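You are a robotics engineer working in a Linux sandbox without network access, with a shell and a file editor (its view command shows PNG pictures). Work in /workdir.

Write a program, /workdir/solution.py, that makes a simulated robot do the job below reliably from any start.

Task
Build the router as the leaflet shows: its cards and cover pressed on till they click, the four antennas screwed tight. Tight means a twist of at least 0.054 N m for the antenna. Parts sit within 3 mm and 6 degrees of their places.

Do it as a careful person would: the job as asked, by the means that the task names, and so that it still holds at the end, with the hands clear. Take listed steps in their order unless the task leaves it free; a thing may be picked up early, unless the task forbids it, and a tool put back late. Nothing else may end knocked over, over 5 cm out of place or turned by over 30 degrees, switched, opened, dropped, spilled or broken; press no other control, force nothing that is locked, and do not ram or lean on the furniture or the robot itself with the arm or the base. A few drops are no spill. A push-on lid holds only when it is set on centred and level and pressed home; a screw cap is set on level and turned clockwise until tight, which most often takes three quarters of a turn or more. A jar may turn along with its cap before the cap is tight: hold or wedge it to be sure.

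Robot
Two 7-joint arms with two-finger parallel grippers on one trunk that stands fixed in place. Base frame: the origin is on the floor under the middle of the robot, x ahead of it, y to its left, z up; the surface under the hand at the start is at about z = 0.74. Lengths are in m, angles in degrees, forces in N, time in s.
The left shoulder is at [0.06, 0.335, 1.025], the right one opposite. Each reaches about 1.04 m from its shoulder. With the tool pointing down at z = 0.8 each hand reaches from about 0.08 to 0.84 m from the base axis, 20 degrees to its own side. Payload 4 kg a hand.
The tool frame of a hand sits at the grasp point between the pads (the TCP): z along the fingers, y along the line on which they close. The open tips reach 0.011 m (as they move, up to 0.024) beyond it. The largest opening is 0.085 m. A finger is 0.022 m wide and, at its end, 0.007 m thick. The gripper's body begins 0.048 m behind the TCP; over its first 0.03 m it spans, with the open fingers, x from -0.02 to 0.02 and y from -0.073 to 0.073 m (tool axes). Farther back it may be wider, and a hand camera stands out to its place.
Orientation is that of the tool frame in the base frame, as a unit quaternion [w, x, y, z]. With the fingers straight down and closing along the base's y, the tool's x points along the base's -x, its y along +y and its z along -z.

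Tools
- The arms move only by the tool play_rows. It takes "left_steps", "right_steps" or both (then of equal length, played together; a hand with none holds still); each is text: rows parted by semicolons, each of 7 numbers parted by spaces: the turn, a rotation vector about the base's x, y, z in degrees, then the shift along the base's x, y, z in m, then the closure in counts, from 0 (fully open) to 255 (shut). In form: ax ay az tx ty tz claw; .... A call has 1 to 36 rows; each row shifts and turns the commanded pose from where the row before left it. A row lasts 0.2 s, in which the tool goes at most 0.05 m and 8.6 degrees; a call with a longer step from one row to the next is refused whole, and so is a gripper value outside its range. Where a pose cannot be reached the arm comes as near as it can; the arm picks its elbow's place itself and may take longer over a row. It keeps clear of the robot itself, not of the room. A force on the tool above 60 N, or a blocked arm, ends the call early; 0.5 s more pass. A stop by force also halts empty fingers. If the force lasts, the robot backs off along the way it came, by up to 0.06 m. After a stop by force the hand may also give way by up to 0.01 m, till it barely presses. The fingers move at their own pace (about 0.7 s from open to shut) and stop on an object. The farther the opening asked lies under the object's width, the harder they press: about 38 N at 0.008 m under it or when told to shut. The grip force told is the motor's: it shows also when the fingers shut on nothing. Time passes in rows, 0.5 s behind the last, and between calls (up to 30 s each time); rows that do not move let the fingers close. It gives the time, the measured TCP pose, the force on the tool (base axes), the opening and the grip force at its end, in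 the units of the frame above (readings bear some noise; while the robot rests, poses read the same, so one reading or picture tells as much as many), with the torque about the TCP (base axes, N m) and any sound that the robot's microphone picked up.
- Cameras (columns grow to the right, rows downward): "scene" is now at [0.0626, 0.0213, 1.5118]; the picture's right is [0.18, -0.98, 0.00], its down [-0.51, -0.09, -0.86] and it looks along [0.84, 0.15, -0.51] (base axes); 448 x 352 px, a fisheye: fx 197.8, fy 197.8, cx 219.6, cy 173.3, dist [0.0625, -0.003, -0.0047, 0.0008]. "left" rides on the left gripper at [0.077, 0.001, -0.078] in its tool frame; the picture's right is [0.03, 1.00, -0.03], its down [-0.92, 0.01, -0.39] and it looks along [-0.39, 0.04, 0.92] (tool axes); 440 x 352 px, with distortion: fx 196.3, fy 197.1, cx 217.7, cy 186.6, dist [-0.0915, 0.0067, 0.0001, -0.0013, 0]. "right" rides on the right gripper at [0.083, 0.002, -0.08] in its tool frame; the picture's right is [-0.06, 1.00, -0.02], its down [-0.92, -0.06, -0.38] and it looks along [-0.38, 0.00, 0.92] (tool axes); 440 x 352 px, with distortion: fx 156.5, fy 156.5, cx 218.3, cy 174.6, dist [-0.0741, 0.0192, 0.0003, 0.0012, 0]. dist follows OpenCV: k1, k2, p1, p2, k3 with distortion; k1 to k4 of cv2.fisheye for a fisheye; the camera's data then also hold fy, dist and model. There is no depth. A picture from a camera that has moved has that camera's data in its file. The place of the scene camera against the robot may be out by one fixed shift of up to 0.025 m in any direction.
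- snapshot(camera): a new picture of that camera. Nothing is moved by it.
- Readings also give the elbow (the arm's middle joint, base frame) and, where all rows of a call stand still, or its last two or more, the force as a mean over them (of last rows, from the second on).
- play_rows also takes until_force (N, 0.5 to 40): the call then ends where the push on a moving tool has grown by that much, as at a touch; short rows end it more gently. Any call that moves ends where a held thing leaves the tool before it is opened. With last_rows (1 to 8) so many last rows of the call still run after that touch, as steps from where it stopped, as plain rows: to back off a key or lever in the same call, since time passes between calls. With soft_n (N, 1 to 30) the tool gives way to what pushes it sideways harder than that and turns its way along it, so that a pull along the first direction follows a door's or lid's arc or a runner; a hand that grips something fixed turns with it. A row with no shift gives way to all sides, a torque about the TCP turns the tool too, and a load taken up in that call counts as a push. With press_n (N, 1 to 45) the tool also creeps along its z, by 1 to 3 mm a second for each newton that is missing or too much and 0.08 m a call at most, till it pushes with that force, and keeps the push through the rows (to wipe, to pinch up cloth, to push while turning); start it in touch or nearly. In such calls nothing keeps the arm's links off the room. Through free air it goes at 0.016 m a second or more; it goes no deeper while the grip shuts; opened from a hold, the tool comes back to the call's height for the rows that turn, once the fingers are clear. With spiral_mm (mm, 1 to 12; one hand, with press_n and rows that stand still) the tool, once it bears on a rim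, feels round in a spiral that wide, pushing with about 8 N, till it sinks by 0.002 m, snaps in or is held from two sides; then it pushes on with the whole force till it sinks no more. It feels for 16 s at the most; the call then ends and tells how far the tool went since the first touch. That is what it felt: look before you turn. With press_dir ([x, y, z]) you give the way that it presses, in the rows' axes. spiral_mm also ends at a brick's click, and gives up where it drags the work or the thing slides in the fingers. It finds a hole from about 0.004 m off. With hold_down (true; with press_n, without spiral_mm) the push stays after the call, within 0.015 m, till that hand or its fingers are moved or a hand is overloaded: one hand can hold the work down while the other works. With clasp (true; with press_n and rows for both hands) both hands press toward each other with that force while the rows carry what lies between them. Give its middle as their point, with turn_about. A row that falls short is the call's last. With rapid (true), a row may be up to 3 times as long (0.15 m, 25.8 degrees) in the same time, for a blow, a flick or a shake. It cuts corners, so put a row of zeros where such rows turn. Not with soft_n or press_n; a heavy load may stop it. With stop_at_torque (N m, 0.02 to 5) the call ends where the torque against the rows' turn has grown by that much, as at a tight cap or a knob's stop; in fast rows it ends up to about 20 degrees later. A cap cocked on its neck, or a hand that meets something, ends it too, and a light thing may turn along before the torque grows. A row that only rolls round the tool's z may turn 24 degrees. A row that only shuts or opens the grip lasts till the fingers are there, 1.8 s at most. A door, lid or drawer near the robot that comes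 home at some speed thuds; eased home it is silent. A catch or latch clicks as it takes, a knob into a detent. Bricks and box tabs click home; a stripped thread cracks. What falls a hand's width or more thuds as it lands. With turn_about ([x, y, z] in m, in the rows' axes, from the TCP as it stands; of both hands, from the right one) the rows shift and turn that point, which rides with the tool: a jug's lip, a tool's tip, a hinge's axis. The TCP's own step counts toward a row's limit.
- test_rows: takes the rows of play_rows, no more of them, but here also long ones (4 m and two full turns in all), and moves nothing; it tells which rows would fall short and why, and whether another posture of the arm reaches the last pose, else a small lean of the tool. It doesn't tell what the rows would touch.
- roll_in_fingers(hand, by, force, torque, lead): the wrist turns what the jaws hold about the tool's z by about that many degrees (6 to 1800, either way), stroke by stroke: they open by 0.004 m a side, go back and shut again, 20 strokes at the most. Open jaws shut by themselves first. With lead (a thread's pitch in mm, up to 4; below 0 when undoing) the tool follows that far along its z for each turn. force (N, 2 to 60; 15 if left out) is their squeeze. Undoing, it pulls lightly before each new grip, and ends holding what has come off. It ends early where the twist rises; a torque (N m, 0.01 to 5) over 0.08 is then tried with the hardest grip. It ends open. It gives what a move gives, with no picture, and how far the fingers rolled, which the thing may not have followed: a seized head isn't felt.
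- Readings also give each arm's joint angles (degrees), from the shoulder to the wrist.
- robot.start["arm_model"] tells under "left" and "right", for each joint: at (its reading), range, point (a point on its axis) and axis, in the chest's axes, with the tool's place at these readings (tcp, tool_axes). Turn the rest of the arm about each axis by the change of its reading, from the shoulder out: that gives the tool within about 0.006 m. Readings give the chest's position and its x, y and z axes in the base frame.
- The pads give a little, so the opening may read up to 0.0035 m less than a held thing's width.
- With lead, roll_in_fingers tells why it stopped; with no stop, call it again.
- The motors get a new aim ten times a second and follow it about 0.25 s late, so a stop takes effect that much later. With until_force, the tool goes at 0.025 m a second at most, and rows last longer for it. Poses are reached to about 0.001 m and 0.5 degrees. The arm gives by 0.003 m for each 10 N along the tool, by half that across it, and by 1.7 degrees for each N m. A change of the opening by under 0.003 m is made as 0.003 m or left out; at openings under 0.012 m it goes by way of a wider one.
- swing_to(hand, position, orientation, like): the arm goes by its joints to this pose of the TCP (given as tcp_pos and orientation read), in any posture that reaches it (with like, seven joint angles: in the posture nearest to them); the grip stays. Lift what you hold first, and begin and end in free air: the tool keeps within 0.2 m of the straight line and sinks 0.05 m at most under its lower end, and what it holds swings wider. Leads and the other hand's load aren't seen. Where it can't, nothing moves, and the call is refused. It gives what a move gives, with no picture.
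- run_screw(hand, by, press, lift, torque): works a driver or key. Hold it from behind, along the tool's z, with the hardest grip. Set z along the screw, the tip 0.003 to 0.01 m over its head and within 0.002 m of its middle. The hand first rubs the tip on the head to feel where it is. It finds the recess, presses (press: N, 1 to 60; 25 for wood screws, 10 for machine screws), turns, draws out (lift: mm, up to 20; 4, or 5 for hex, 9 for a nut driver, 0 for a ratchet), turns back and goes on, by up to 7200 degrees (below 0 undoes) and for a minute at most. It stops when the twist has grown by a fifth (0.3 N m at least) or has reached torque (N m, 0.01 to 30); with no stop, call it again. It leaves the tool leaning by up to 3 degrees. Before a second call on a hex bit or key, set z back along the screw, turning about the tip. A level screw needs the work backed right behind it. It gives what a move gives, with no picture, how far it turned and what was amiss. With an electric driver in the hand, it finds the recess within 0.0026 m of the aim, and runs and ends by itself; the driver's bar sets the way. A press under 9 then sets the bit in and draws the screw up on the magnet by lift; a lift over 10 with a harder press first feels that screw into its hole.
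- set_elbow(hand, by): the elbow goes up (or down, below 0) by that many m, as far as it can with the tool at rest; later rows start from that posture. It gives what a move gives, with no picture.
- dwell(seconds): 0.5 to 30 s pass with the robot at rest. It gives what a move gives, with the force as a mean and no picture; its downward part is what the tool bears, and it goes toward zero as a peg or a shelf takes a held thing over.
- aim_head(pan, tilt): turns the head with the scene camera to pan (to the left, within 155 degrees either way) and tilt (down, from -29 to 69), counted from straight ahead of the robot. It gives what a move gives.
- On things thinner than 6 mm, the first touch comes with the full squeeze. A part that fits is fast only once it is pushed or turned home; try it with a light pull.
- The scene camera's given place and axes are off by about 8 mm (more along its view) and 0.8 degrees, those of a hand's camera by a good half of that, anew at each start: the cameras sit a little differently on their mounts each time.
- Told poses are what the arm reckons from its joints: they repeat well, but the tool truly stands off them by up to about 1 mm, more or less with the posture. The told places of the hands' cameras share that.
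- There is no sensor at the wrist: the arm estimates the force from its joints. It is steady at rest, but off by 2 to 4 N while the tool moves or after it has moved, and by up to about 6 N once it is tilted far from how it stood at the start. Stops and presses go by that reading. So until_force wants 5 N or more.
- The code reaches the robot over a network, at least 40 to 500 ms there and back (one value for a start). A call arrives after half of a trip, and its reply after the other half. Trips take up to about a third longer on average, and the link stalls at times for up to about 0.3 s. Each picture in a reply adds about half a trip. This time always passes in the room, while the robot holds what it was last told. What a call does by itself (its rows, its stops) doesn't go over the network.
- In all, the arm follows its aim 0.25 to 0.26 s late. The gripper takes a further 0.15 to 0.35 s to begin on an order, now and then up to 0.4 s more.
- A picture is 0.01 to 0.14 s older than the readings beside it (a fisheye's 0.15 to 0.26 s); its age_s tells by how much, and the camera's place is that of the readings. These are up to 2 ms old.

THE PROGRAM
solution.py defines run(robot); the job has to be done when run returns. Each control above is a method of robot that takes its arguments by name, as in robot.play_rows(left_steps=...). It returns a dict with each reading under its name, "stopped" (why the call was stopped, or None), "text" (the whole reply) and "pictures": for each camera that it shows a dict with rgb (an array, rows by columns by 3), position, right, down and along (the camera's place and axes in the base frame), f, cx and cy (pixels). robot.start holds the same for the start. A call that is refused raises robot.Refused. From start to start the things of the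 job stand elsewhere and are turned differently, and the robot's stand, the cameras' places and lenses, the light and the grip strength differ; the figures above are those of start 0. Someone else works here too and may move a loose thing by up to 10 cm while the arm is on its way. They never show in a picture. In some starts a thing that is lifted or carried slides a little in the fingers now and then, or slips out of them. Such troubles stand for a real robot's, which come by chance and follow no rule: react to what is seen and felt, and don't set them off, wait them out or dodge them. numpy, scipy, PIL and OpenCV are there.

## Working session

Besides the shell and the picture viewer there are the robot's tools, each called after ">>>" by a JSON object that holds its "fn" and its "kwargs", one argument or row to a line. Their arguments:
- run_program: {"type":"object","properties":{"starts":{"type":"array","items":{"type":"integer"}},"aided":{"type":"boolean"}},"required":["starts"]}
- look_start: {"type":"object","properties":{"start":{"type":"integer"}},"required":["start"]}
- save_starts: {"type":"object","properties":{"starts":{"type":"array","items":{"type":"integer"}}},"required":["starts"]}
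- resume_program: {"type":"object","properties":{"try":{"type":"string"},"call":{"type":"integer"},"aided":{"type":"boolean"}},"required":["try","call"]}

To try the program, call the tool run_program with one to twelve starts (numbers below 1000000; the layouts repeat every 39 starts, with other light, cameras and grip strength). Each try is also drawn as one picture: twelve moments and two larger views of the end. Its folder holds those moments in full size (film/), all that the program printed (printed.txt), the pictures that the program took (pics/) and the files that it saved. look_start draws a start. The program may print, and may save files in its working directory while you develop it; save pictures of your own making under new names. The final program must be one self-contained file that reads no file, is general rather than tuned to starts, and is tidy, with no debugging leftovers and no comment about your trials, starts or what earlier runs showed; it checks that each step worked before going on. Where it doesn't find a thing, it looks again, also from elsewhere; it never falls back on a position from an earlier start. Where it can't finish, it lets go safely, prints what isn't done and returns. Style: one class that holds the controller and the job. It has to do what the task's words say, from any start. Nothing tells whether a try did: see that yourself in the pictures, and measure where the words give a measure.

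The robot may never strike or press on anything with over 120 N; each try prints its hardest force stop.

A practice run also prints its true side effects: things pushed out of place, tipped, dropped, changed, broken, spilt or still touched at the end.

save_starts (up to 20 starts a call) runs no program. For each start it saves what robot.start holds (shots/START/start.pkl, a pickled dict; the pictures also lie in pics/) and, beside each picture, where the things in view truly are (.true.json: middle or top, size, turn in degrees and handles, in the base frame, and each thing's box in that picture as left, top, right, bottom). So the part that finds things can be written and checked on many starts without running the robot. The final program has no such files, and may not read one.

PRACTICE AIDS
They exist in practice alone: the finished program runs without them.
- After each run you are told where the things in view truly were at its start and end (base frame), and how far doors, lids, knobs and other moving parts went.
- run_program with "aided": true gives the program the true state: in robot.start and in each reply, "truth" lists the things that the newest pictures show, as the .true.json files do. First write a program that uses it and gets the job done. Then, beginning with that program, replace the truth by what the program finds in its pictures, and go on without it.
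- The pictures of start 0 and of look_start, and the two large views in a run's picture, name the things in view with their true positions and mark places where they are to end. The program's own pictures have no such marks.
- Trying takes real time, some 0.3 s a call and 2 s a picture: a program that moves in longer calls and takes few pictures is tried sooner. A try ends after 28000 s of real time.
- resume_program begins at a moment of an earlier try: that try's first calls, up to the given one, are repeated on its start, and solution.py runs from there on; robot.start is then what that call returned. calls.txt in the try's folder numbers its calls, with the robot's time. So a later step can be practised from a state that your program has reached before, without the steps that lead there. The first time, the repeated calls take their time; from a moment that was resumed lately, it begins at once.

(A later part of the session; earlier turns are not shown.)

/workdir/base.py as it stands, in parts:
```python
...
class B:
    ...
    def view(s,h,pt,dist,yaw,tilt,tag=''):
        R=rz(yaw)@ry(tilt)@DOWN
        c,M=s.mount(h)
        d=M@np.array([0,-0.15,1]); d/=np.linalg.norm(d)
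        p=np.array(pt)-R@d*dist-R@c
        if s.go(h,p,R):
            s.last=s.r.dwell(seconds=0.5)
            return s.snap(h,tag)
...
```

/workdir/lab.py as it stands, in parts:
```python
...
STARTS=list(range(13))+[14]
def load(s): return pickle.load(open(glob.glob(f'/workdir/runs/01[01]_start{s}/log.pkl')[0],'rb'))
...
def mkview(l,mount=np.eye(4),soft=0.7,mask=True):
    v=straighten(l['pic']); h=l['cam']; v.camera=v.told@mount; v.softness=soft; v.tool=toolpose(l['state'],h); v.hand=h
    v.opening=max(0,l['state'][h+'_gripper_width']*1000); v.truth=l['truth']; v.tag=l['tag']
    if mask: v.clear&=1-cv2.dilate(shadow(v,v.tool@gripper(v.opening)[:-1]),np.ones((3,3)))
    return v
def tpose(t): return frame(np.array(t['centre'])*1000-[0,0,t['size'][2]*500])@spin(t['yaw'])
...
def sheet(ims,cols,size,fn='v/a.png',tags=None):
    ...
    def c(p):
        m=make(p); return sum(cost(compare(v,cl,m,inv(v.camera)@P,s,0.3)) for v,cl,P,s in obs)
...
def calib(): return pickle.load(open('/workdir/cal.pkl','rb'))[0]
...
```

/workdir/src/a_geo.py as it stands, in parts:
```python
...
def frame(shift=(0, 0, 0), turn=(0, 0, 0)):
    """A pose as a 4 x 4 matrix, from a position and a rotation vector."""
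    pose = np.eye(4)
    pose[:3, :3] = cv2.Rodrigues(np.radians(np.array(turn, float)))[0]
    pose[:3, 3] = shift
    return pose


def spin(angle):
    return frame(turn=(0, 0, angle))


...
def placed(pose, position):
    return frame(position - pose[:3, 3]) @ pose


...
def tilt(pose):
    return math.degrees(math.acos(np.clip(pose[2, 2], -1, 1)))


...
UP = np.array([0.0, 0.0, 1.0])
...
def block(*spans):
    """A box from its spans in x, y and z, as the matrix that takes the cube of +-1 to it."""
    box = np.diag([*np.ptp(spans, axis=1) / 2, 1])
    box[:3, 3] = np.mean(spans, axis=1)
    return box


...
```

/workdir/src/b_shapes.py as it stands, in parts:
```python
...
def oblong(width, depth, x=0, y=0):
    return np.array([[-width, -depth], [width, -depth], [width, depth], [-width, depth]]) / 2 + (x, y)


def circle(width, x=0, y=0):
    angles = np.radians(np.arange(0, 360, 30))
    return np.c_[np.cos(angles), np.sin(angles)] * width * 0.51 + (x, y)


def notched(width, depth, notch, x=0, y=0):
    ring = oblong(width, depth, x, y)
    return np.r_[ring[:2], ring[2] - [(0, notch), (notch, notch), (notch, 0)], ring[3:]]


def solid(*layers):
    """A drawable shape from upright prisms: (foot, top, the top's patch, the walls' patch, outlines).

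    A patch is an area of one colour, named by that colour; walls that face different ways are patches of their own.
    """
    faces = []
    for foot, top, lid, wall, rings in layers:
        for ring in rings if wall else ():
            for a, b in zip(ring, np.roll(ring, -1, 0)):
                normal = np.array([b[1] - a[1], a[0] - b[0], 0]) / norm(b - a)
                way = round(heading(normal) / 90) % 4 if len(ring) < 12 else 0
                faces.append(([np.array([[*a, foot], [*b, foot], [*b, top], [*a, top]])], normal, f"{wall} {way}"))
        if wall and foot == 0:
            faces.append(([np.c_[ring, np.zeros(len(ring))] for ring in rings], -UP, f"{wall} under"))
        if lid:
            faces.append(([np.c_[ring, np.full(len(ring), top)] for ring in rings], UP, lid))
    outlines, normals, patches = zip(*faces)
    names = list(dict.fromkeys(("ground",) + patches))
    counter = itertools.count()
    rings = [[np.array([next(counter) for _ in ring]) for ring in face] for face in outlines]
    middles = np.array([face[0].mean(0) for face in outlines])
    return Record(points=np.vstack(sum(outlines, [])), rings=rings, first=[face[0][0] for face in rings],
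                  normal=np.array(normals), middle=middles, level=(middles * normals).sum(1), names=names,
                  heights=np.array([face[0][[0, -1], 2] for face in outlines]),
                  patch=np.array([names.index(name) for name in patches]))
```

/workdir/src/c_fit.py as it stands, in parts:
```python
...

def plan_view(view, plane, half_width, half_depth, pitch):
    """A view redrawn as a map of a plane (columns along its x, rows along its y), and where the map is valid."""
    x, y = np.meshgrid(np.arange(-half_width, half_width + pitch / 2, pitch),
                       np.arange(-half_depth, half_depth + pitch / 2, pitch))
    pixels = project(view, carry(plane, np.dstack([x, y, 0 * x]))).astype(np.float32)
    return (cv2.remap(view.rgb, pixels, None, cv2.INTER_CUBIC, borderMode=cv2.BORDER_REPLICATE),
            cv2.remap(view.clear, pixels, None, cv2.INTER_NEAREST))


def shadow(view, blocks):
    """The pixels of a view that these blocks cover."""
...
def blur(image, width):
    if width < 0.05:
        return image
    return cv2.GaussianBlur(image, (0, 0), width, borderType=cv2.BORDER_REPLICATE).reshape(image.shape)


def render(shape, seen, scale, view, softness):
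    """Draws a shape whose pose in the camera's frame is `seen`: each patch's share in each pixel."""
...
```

```bash
cd /workdir && cat >> src/b_shapes.py <<'E'


def painted(height, *patterns):
    return [(height, height, patch, None, rings) for patch, *rings in patterns]


def card_shape(colour, length):
    return solid((0, 3, colour + " base", colour, [oblong(30, length)]),
                 (3, 9, "white", "steel", [oblong(29.4, length - 0.6)]),
                 *painted(9, (colour, oblong(23.4, length - 8.6)), ("white stripe", oblong(18.5, length / 5 - 0.2))))


def sink_shape(colour, width, height, fins):
    return solid((0, 3.5, colour + " base", colour + " base", [oblong(width, width)]),
                 (3.5, height, colour, colour, [oblong(1.4, width - 0.3, x) for x in np.linspace(-1, 1, fins) * (width / 2 - 0.7)]))


def board_shape():
    pads, rims = [], []
    for patch, (width, depth, x, y) in SOCKETS.items():
        pads.append((patch, oblong(width + 1.1, depth + 1.1, x, y)))
        rims += [oblong(width + 4.1, depth + 4.1, x, y), pads[-1][1][::-1]]
    can = [oblong(21.7, 29.7, -14, -21)]
    return solid((0, 2, "green", "green", [notched(181, 102, 12)]), *painted(2.3, *pads),
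                 (2.3, 5.4, "black", "black", rims), (2.3, 5.4, None, "steel", can), (5.4, 16, "white", "steel", can))


def shell_shape():
    outline = oblong(248, 158.6)
    pockets = [notched(183, 104.3, 12, *BAY), oblong(38.5, 69.3, *BATTERY_POCKET), oblong(57.5, 11.4, *GUIDE_SLOT)]
    corner = np.array([(0, 0), (0, -17.5), (6.5, -17.5), (6.5, 6.5), (-17.5, 6.5), (-17.5, 0)]) + (125.5, 80.5)
    clamps = [(corner * (x, y))[::x * y] for x in (-1, 1) for y in (-1, 1)]
    return solid((0, 11.5, "black", "black", clamps), (0, 11.5, None, "white", [outline]),
                 (11.5, DECK, None, "white", [outline]),
                 *painted(FLOOR, ("white floor", *pockets[:2]), ("steel slot", pockets[2])),
                 (FLOOR, DECK, None, "white pocket", [ring[::-1] for ring in pockets]),
                 *painted(DECK, ("white", outline, *pockets)),
                 (DECK, LIP, "white lip", "white lip", [oblong(242, 128, 0, -12.2), oblong(238, 124, 0, -12.2)[::-1]]),
                 (DECK, 25.2, "yellow", "yellow", [circle(5, *stud) for stud in STUDS]))


def kind(shape, size, base, seats, depth, low, repeat=180, grip=None, clicks=False):
    """A kind of part. Its `seats` lie in the frame of its `base`, `depth` under their rims; it looks the same
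    every `repeat` degrees; the fingers take it by `grip`, reaching down to `low` above its foot."""
    box = block((-size[0] / 2, size[0] / 2), (-size[1] / 2, size[1] / 2), (0, size[2]))
    return Record(shape=shape, size=np.array(size, float), box=box, base=base, seats=seats, depth=depth, low=low,
                  repeat=repeat, grip=box if grip is None else block(*grip), clicks=clicks)


def socketed(shape, height, patches, low, **options):
    return kind(shape, (*SOCKETS[patches[0]][:2], height), "main board",
                [(*SOCKETS[patch][2:], 2) for patch in patches], 3.4, low, **options)


FLOOR, DECK, LIP = 9.8, 17.8, 23.0
BAY, BATTERY_POCKET, GUIDE_SLOT = (-24.3, -5.1), (95.3, -5.9), (-24.3, -66.8)
STUDS = [(x, 67.7) for x in (93, 31, -31, -93)]
SOCKETS = {"blue": (30, 42, -63.8, 25.9), "red": (30, 36, -17.8, 25.9), "yellow": (30, 30, 28.1, 25.9),
           "steel back": (22, 22, 70.1, 18.9), "steel front": (22, 22, 26.1, -26), "steel wide": (36, 36, -61.9, -26),
           "grey": (30, 30, 69.1, -27)}
VENTS = [oblong(2.2, 32, x, y) for x in np.linspace(-109.1, 109.1, 32) for y in (-36, 36)]
KINDS = {
    "shell": kind(shell_shape(), (250, 160, LIP), None, [], 0, 0, repeat=360),
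    "main board": kind(board_shape(), (181, 102, 16), "shell", [(*BAY, FLOOR)], 8, 7, repeat=360,
                       grip=((-25, -3), (-36, -6), (2, 16))),
    "blue card": socketed(card_shape("blue", 42), 9, ["blue"], 3.5, clicks=True),
    "red card": socketed(card_shape("red", 36), 9, ["red"], 3.5, clicks=True),
    "yellow card": socketed(card_shape("yellow", 30), 9, ["yellow"], 3.5, clicks=True),
    "small heat sink": socketed(sink_shape("steel", 22, 15, 6), 15, ["steel back", "steel front"], 6.5),
    "copper heat sink": socketed(sink_shape("copper", 36, 18, 9), 18, ["steel wide"], 8),
    "fan": socketed(solid((0, 11.6, "grey", "black", [oblong(29.4, 29.4)]), *painted(11.6, ("grey blades", circle(25))),
                          *painted(12, ("steel", circle(11.5)))), 12, ["grey"], 6, repeat=90),
    "light guide": kind(solid((0, 20, "cream", "cream", [oblong(55.8, 8.8)]),
                              *painted(20, ("lime", *[circle(4, x) for x in range(-22, 23, 11)]))),
                        (56, 9, 20), "shell", [(*GUIDE_SLOT, FLOOR)], 8, 12),
    "battery": kind(solid((2.5, 17, "purple edge", "purple", [oblong(35.8, 66.4)]),
                          *painted(19.2, ("purple", oblong(31, 61.5)), ("white", oblong(22.2, 40.2)), ("black", oblong(22.2, 6)))),
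                    (37, 68, 19), "shell", [(*BATTERY_POCKET, FLOOR)], 8, 9),
    "cover": kind(solid((0.5, 18.6, "grey", "grey", [oblong(247.5, 133)]), *painted(18.6, ("black", *VENTS)),
                        (18.6, 31, "grey handle", "grey handle", [oblong(124.5, 20.5)])),
                  (250, 136, 31), "shell", [(0, -12.2, DECK)], 5, 20.5, grip=((-62, 62), (-10.5, 10.5), (19, 31)), clicks=True),
    "antenna": kind(solid((0, 20, "black", "black", [circle(12.2)]), (20, 137.3, "black", "black", [circle(11.2)]),
                          (137.3, 140, "black tip", "black", [circle(7.5)])),
                    (13, 13, 140), "shell", [(*stud, DECK + 2.5) for stud in STUDS], 5, 116, repeat=1),
}
COLOURS = {"ground": (0, 0, 0), "white": (1, 1, 1.03), "steel": (0.75, 0.75, 0.78), "grey": (0.33, 0.32, 0.34),
           "black": (0.17, 0.17, 0.18), "cream": (1.02, 1.02, 0.92), "lime": (0.45, 0.8, 0.45), "green": (0.25, 0.52, 0.28),
           "blue": (0.22, 0.5, 0.95), "red": (0.95, 0.2, 0.17), "yellow": (1.05, 0.88, 0.25), "purple": (0.5, 0.37, 0.72),
           "copper": (0.65, 0.33, 0.13)}
E
sed -i 's/if wall and foot == 0:/if wall and foot == layers[0][0]:/' src/b_shapes.py
cat > src/d_search.py <<'E'


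# ---------------------------------------------------------------- searching pictures

def palette(shape, patches):
    return np.array([COLOURS[shape.names[patch].split()[0]] for patch in patches], np.float32)


def sketch(shape, pose, scale, pitch, reach):
    """A shape as seen from far above: its colours and how much of each pixel it covers."""
    side = 2 * reach + 1
    above = Record(focal=1e4 / pitch, middle=np.array([reach, reach]), clear=np.ones((side, side)))
    drawn = render(shape, inv(frame((0, 0, 1e4), (180, 0, 0))) @ pose, scale, above, 0.7)
    colours, cover = np.zeros((side, side, 3), np.float32), np.zeros((side, side), np.float32)
    cover[drawn.window] = 1 - drawn.share[0]
    colours[drawn.window] = np.tensordot(drawn.share, palette(shape, drawn.patches), (0, 0))
    return (colours / (cover[..., None] + 1e-3))[::-1].copy(), cover[::-1].copy()


def likeness(picture, novelty, colours, cover):
    """At each place of a map: the share of what stands out there that a sketch explains, at any brightness and sheen."""
    def slide(image, weights):
        return cv2.filter2D(image, -1, weights, borderType=cv2.BORDER_REPLICATE)

    inside = cover ** 4
    inside /= inside.sum()
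    rim = cv2.dilate(cover, np.ones((7, 7))) * (1 - cover) ** 8
    both = np.stack([colours, np.ones_like(colours)])
    overlap = np.einsum("ayxc,byxc,yx->ab", both, both, inside)
    stiffness, usual = np.array([0.04 * overlap[0, 0], 0.3]), np.array([1.0, 0.0])
    sums = np.dstack([sum(slide(picture[..., k], inside * colours[..., k]) for k in range(3)),
                      slide(picture.sum(2), inside)]) + stiffness * usual
    explained = (sums @ inv(overlap + np.diag(stiffness)) * sums).sum(2) - stiffness @ usual
    missed = slide((picture ** 2).sum(2), inside) - explained
    salient = slide(novelty ** 2, inside)
    around = slide(novelty, rim / rim.sum()) ** 2
    return (salient - missed - np.minimum(around, 0.6 * salient)) / (salient + 0.02)


def peaks(score, floor, apart, most):
    """The (row, column) of the highest places of a map, some way apart."""
    score, found = score.copy(), []
    while len(found) < most and score.max() > floor:
        row, column = np.unravel_index(score.argmax(), score.shape)
        found.append((row, column))
        cv2.circle(score, (int(column), int(row)), int(apart), -1, -1)
    return found


def scan(view, clear, sort, scale, plane, half, lying=np.eye(4)):
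    """Likely poses, with their scores, of a kind of part that lies on a plane within `half` of its origin."""
    size = np.abs(lying[:3, :3]) @ sort.size * scale
    lying = placed(lying, (size[2] * UP - sort.size[2] * scale * lying[:3, 2]) / 2)
    top = plane @ frame(UP * min(size[2], 18))
    pitch = max(size[:2].max() / 60, (view.camera[2, 3] - top[2, 3]) / view.focal)
    half = round(half / pitch) * pitch
    picture, valid = plan_view(view, top, half, half, pitch, clear)
    window = min(int(max(80, 2 * size[:2].min()) / pitch) | 1, 201)
    ground = cv2.medianBlur(np.clip(picture, 0, 255).astype(np.uint8), window) / view.white
    picture = picture / view.white
    shade = np.clip((picture * ground).sum(2) / ((ground * ground).sum(2) + 1e-3), 0.7, 1.05)
    novelty = norm(picture - ground * shade[..., None], axis=2) * valid
    turns = np.arange(0, 360 if tilt(lying) > 1 else sort.repeat, 10 if size[:2].max() < 100 else 5)
    reach = int(norm(size[:2]) / 2 / pitch) + 6
    scores = np.array([likeness(picture, novelty, *sketch(sort.shape, spin(turn) @ lying, scale, pitch, reach)) for turn in turns])
    best = scores.max(0) * (blur(valid.astype(np.float32), size[:2].min() / pitch / 3) > 0.8)
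    return [(best[row, column], plane @ frame((column * pitch - half, row * pitch - half, 0))
             @ spin(turns[scores[:, row, column].argmax()]) @ lying)
            for row, column in peaks(best, 0.1, size[:2].max() / pitch * 0.7, 4)]
E
python3 - <<'E'
s=open('src/c_fit.py').read()
s=s.replace("def plan_view(view, plane, half_width, half_depth, pitch):","def plan_view(view, plane, half_width, half_depth, pitch, clear):").replace("cv2.remap(view.clear, pixels","cv2.remap(clear, pixels")
open('src/c_fit.py','w').write(s)
E
cat >> lab.py <<'E'
TN={'shell':'router shell','main board':'main board','blue card':'blue radio card','red card':'red radio card','yellow card':'yellow radio card','small heat sink':'small heat sink','copper heat sink':'copper heat sink','fan':'cooling fan','light guide':'light guide','battery':'backup battery','cover':'router cover','antenna':'antenna'}
def matcolour(v,S):
    pic,ok=plan_view(v,S@frame((0,-38,0)),390,140,6,v.clear)
    return np.median(pic[ok>0],axis=0)
def whiteratio(L,c,h):
    R=[]
    for l in L:
        if l['tag']=='cal' and l['cam']==h:
            v=mkview(l,c[h][1]); pic,ok=plan_view(v,c[h][0]@frame((0,0,18)),110,70,4,v.clear); R.append(np.percentile(pic[ok>0],75,axis=0)/matcolour(v,c[h][0]))
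    return np.median(R,axis=0)
E
cat > t4.py <<'E'
from lab import *
from multiprocessing import Pool
C=calib()
def job(s):
    L=load(s);c=C[s];S,M,_=c['right'];sc=c['scale'];wr=whiteratio(L,c,'right');Z=np.diag([sc]*3+[1])
    V=[mkview(l,M) for l in L if l['tag']=='sweep']
    for v in V: v.white=np.float32(wr*matcolour(v,S))
    boxes=[S@Z@KINDS['shell'].box];out=f'{s:2d} ';t0=time.time()
    for n in ['main board','battery','blue card','red card','yellow card','copper heat sink','fan','light guide','small heat sink']:
        k=KINDS[n];cand=[]
        for v in V:
            pl=frame(np.r_[v.camera[:2,3],S[2,3]])
            for sco,P in scan(v,v.clear&(1-shadow(v,boxes)),k,sc,pl,200 if n=='main board' else 170): cand.append((sco-0.15*(norm(P[:2,3]-pl[:2,3])/170)**2,P))
        cand.sort(key=lambda x:-x[0]);u=[]
        for a in cand:
            if all(norm(a[1][:2,3]-b[1][:2,3])>20 for b in u): u.append(a)
        T=[tpose(t) for v in V for t in v.truth if t['name']==TN[n]]
        good=[min(norm(a[1][:2,3]-t[:2,3]) for t in T)<14 for a in u]
        m=len(k.seats);boxes+=[a[1]@Z@k.box for a,g in zip(u,good) if g]
        out+=n[:3]+' '+'/'.join('%.0f'%(a[0]*100) for a,g in zip(u,good) if g)+':%.0f'%(100*max([a[0] for a,g in zip(u,good) if not g]+[0]))+('  ' if all(good[:m]) and len(u)>=m else '! ')
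    return out+' %.0fs'%(time.time()-t0)
with Pool(2) as pool: print('\n'.join(pool.map(job,STARTS)))
E
python3 t4.py
```

```text
 0 mai 28:0  bat 79:16  blu 71:22  red 62:54  yel 90:52  cop 76:47  fan 55:36  lig 73:51  sma 77/75:52   20s
 1 mai 18:0  bat 81:28  blu 65:25  red 52:45  yel 86:61  cop 82:49  fan 63:50  lig 85:63  sma 71/71:72!  27s
 2 mai :0! bat 70:20  blu 36:47! red 78:55  yel :60! cop 74:62  fan 48:67! lig :68! sma 14:86!  16s
 3 mai :0! bat 25:17  blu 70:34  red 64:43  yel 13:57! cop 63:58  fan 52:67! lig 65:80! sma 1:89!  25s
 4 mai :0! bat 59:0  blu 60:29  red 20:38! yel :60! cop 72:63  fan 52:55! lig 86:47  sma 86/72:84!  16s
 5 mai :0! bat 74:0  blu 82:13  red 65:41  yel 87:55  cop 80:32  fan 63:55  lig 92:56  sma 74/59:87!  28s
 6 mai :10! bat 66:36  blu 66:44  red 8:53! yel 85:62  cop 74:53  fan 60:71! lig 87:59  sma 74/66:89!  28s
 7 mai 44:0  bat 82:11  blu 80:16  red 84:53  yel 83:55  cop 90:24  fan 60:40  lig 88:59  sma :62!  16s
 8 mai 14:0  bat 90:0  blu 61:22  red 82:45  yel 86:45  cop 80:35  fan 57:49  lig 91:52  sma 90/48:55!  16s
 9 mai 13:0  bat 65:0  blu 71:24  red 67:37  yel 86:39  cop 55:0  fan 57:63! lig 88:32  sma 57/57:56   34s
10 mai 30:7  bat 82:23  blu 75:36  red 83:65  yel 92:58  cop 66:51  fan 57:43  lig 88:63  sma 78:56!  28s
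11 mai :0! bat 49:26  blu 65:33  red 82:42  yel 78:72  cop 80:58  fan 59:62! lig 89:76  sma :79!  16s
12 mai 27:0  bat 84:19  blu 79:29  red 69:59  yel 89:45  cop 74:31  fan 61:40  lig 85:48  sma 84:48!  17s
14 mai 27:0  bat 89:17  blu 57:27  red 86:61  yel 93:51  cop 75:37  fan 62:47  lig 85:63  sma 82:72!  29s
```

```bash
cd /workdir && cat > t3.py <<'E'
from lab import *
C=calib();ims=[]
for s in (2,3,11):
    L=load(s);c=C[s];S,M,_=c['right'];wr=whiteratio(L,c,'right');a=[];b=[]
    for v in [mkview(l,M) for l in L if l['tag']=='sweep']:
        v.white=np.float32(wr*matcolour(v,S)); pitch=1.6
        p,ok=plan_view(v,frame(np.r_[v.camera[:2,3],S[2,3]+10]),240,240,pitch,v.clear)
        g=cv2.medianBlur(np.clip(p,0,255).astype(np.uint8),51)/v.white;p=p/v.white
        sh=np.clip((p*g).sum(2)/((g*g).sum(2)+1e-3),0.7,1.05);n=norm(p-g*sh[...,None],axis=2)*ok
        a.append(np.rot90(p[::-1]*200));b.append(np.rot90(n[::-1]*300))
    ims+=a+b*(s==3)
sheet(ims,5,(360,360))
E
python3 t3.py
```

```text
(no output)
```

View /workdir/v/a.png

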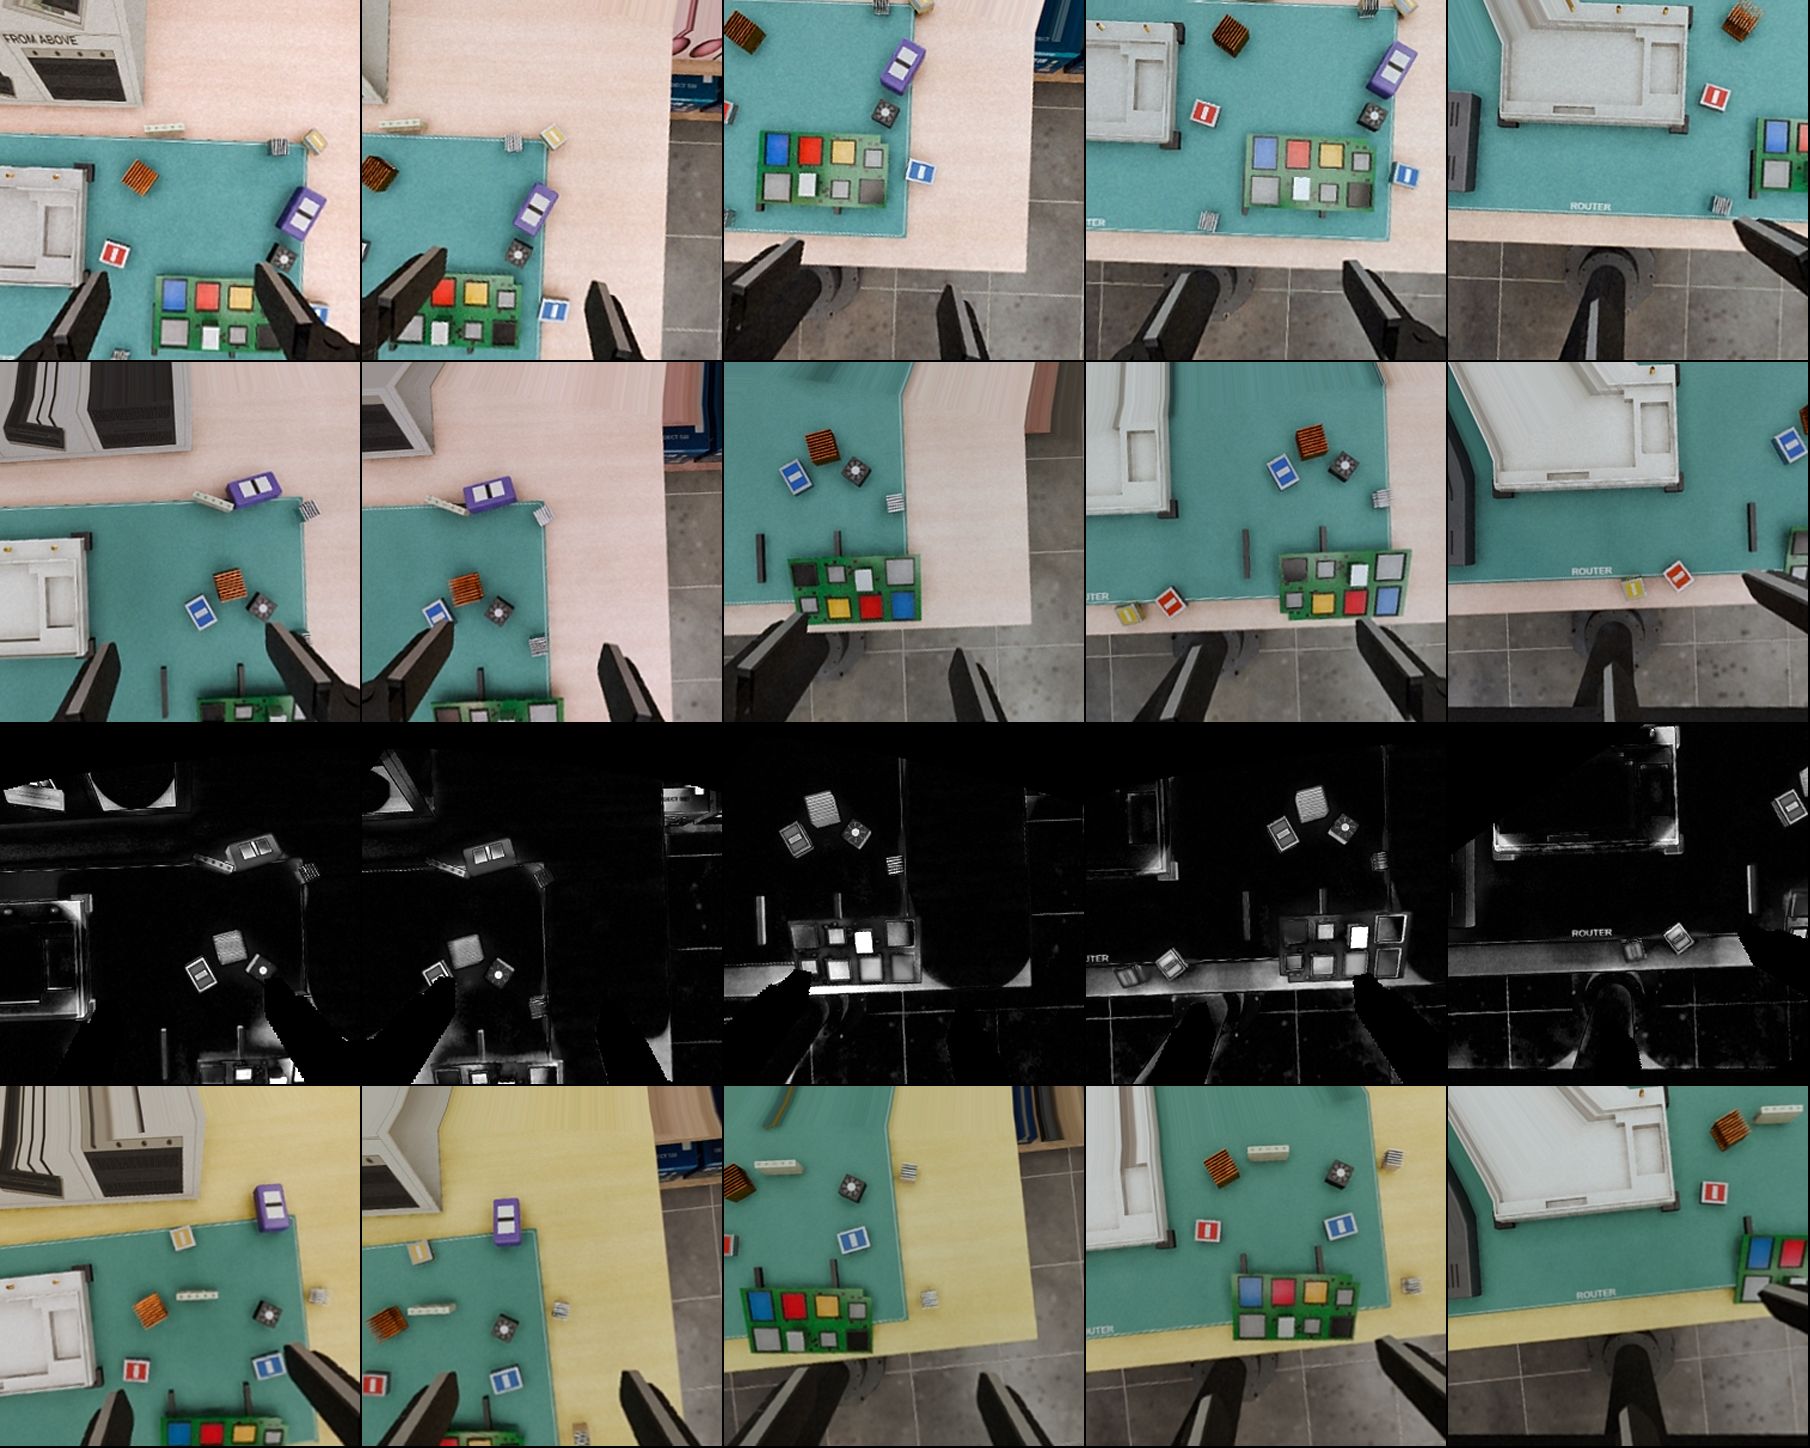

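```bash
cd /workdir && python3 - <<'E'
s=open('src/d_search.py').read()
a=s.index('def likeness');b=s.index('def peaks')
s=s[:a]+'''def edge_ways(picture):
    """Per pixel the way that an edge runs there (as a doubled angle), much the same for faint and strong edges."""
    slope = (cv2.Scharr(picture, -1, 1, 0) + 1j * cv2.Scharr(picture, -1, 0, 1)) / 32
    way = (slope ** 2).sum(2) / (blur((np.abs(slope) ** 2).sum(2), E1) + E0 ** 2)
    return blur(np.dstack([way.real, way.imag]), E2)


def tints(picture):
    """Per pixel a vector whose direction tells the hue and, more loosely, the brightness."""
    grey = np.maximum(picture.mean(-1, keepdims=True), 0) + 0.1
    return np.concatenate([(picture + 0.1) / grey - 1, E3 * np.log(grey / 0.7), np.full_like(grey, E4)], axis=-1)


def likeness(features, pattern, weights):
    """The cosine between a weighted pattern and a map of features, for each place of the pattern's middle."""
    def slide(image, kernel):
        return cv2.filter2D(image, -1, kernel, borderType=cv2.BORDER_REPLICATE)

    common = sum(slide(features[..., k], pattern[..., k] * weights) for k in range(pattern.shape[2]))
    own = ((pattern ** 2).sum(2) * weights).sum()
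    return np.maximum(common, 0) / np.sqrt(own * np.maximum(slide((features ** 2).sum(2), weights), 0.3 * own))


'''+s[b:]
a=s.index('    window = min(int(max(80');b=s.index('    turns =')
s=s[:a]+'''    edges, hues = edge_ways(picture / view.white) * valid[..., None], tints(picture / view.white)
'''+s[b:]
a=s.index('    scores = np.array');b=s.index('    best =')
s=s[:a]+'''    scores = np.empty((len(turns), *valid.shape))
    for score, turn in zip(scores, turns):
        colours, cover = sketch(sort.shape, spin(turn) @ lying, scale, pitch, reach)
        outlined = edge_ways(np.dstack([(colours - 0.5) * cover[..., None], 0.4 * cover]))
        score[:] = likeness(edges, outlined, cv2.dilate(cover, np.ones((E5, E5)))) * likeness(hues, tints(colours), cover ** 4)
'''+s[b:]
s+='\nE0,E1,E2,E3,E4,E5=0.06,1.0,0.7,0.3,0.2,5\n'
open('src/d_search.py','w').write(s)
s=open('src/b_shapes.py').read()
s=s.replace('(0, 3.5, colour + " base", colour + " base"','(0, 3.5, colour + " shaded", colour + " base"')
open('src/b_shapes.py','w').write(s)
s=open('src/d_search.py').read()
s=s.replace('''    return np.array([COLOURS[shape.names[patch].split()[0]] for patch in patches], np.float32)''','''    words = [shape.names[patch].split() for patch in patches]
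    return np.float32([np.multiply(COLOURS[name[0]], 0.6 if "shaded" in name else 1) for name in words])''')
open('src/d_search.py','w').write(s)
E
sed -i 's/"steel": (0.75, 0.75, 0.78)/"steel": (0.85, 0.85, 0.88)/; s/"copper": (0.65, 0.33, 0.13)/"copper": (0.85, 0.43, 0.17)/' src/b_shapes.py; python3 t4.py
```

```text
 0 mai 72:19  bat 81:14  blu 87:35  red 87:43  yel 86:34  cop 71:23  fan 65:28  lig 67:47  sma 80/69:29   23s
 1 mai 58:14  bat 75:17  blu 88:31  red 72:37  yel 90:34  cop 82:17  fan 73:29  lig 71:43  sma 82/79:36   32s
 2 mai 64:14  bat 81:16  blu 75:35  red 83:32  yel 60:34  cop 62:12  fan 69:37  lig 64:49  sma 55/48:40   18s
 3 mai 51:11  bat 57:15  blu 91:29  red 84:35  yel 69:26  cop 59:12  fan 64:38  lig 72:48  sma 65/61:37   28s
 4 mai 70:15  bat 87:19  blu 87:30  red 70:34  yel 73:34  cop 66:15  fan 68:39  lig 90:54  sma 79/75:36   18s
 5 mai 59:11  bat 73:17  blu 90:23  red 86:38  yel 91:36  cop 78:29  fan 69:31  lig 85:51  sma 82/76:35   33s
 6 mai 54:14  bat 69:14  blu 88:31  red 78:45  yel 87:33  cop 68:34  fan 64:34  lig 73:53  sma 68/68:31   33s
 7 mai 72:12  bat 79:19  blu 91:37  red 88:48  yel 86:45  cop 85:17  fan 77:35  lig 79:52  sma 56/48:39   18s
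 8 mai 68:15  bat 83:11  blu 75:28  red 86:49  yel 90:39  cop 73:23  fan 72:32  lig 83:50  sma 82/63:30   18s
 9 mai 58:16  bat 74:13  blu 91:31  red 84:40  yel 88:28  cop 81:32  fan 65:35  lig 84:49  sma 86/75:40   40s
10 mai 75:11  bat 84:18  blu 81:37  red 80:44  yel 87:29  cop 65:34  fan 72:35  lig 72:45  sma 75/54:33   33s
11 mai 54:15  bat 63:13  blu 87:26  red 88:39  yel 87:37  cop 75:33  fan 67:33  lig 86:57  sma 61/45:34   19s
12 mai 67:10  bat 81:19  blu 92:33  red 89:40  yel 85:33  cop 76:30  fan 75:34  lig 76:38  sma 81/44:35   20s
14 mai 77:12  bat 84:17  blu 79:36  red 85:47  yel 86:32  cop 71:24  fan 66:29  lig 74:40  sma 71/65:30   33s
```

```bash
cd /workdir && ls && ls src runs && cat src/a_geo.py
```

```text
base.py
cal.pkl
cal.py
dev_survey.py
fit0.py
geo.py
lab.py
m3.py
m9b.pkl
m9d.pkl
mont.py
old
parts.pkl
parts.py
pics
runs
shots
showlog.py
solution.py
src
start0
t1.py
t2.py
t3.py
t4.py
v
runs:
002_start0
003_start5
004_start5
005_start9
006_start9
007_start9
008_start9
010_start0
010_start14
011_start1
011_start10
011_start11
011_start12
011_start2
011_start3
011_start4
011_start5
011_start6
011_start7
011_start8
011_start9

src:
a_geo.py
b_shapes.py
c_fit.py
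d_search.py
"""Builds the router that the leaflet shows. Lengths are in mm, angles in degrees, forces in N."""
import itertools
import math
from types import SimpleNamespace as Record

import cv2
import numpy as np
from numpy.linalg import inv, norm
from scipy.sparse import csr_matrix
from scipy.spatial.transform import Rotation


# ---------------------------------------------------------------- geometry

def frame(shift=(0, 0, 0), turn=(0, 0, 0)):
    """A pose as a 4 x 4 matrix, from a position and a rotation vector."""
    pose = np.eye(4)
    pose[:3, :3] = cv2.Rodrigues(np.radians(np.array(turn, float)))[0]
    pose[:3, 3] = shift
    return pose


def spin(angle):
    return frame(turn=(0, 0, angle))


def nod(angle):
    return frame(turn=(0, angle, 0))


def raised(pose, height):
    return frame((0, 0, height)) @ pose


def placed(pose, position):
    return frame(position - pose[:3, 3]) @ pose


def twist(pose):
    """Position and rotation vector of a pose, as six numbers."""
    return np.r_[pose[:3, 3], Rotation.from_matrix(pose[:3, :3]).as_rotvec(degrees=True)]


def step_between(start, end):
    """Shift and turn from one pose to another, in the base's axes."""
    return np.r_[end[:3, 3] - start[:3, 3], twist(end @ inv(start))[3:]]


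def carry(pose, points):
    return np.asarray(points, float) @ pose[:3, :3].T + pose[:3, 3]


def heading(vector):
    return math.degrees(math.atan2(vector[1], vector[0]))


def tilt(pose):
    return math.degrees(math.acos(np.clip(pose[2, 2], -1, 1)))


def bend(start, end):
    """The shortest rotation that takes one unit vector to another, as a rotation vector."""
    axis = np.cross(start, end)
    return axis / (norm(axis) + 1e-12) * math.degrees(math.atan2(norm(axis), np.dot(start, end)))


def fingertip(opening):
    """How far the fingertips reach beyond the TCP."""
    return math.sqrt(57.15 ** 2 - (opening / 2 - 5.1) ** 2) - 33


HANDS = {"right": -1, "left": 1}
UP = np.array([0.0, 0.0, 1.0])
DOWN = nod(180)
WIDE = 85.0
CUBE = np.array(list(itertools.product((-1, 1), repeat=3)))


def block(*spans):
    """A box from its spans in x, y and z, as the matrix that takes the cube of +-1 to it."""
    box = np.diag([*np.ptp(spans, axis=1) / 2, 1])
    box[:3, 3] = np.mean(spans, axis=1)
    return box


def gaps(ours, theirs):
    """The distance between each of our boxes and each of theirs, along the axis that parts them best."""
    ours, theirs = np.broadcast_arrays(np.array(ours)[:, None, :3], np.array(theirs)[None, :, :3])
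    halves = np.concatenate([ours[..., :3], theirs[..., :3]], axis=-1)
    edges = halves.swapaxes(2, 3)
    crossed = np.cross(edges[:, :, :3, None], edges[:, :, None, 3:]).reshape(*edges.shape[:2], 9, 3)
    axes = np.concatenate([edges, crossed], axis=2) + 1e-9
    axes /= norm(axes, axis=3, keepdims=True)
    return (np.abs(axes @ (ours - theirs)[..., 3:])[..., 0] - np.abs(axes @ halves).sum(3)).max(2)


def gripper(opening):
    """The hand as boxes in the tool's frame: pads, fingers, links, knuckles, body, wrist and camera."""
    tip, half = fingertip(opening), opening / 2
    finger = [((-11, 11), (half, half + 7.5), (tip - 38, tip)), ((-8, 8), (half + 7, half + 13), (tip - 40, tip - 11)),
              ((-14, 14), (half - 1, half + 24), (tip - 62, tip - 40))]
    fingers = [np.diag([1, side, 1, 1]) @ block(*spans) for spans in finger for side in (-1, 1)]
    return np.array(fingers + [block((-20, 20), (-74, 74), (-80, tip - 59)),
                               block((-42, 42), (-45, 45), (-330, -78)), block((40, 102), (-23, 23), (-108, -70))])
```

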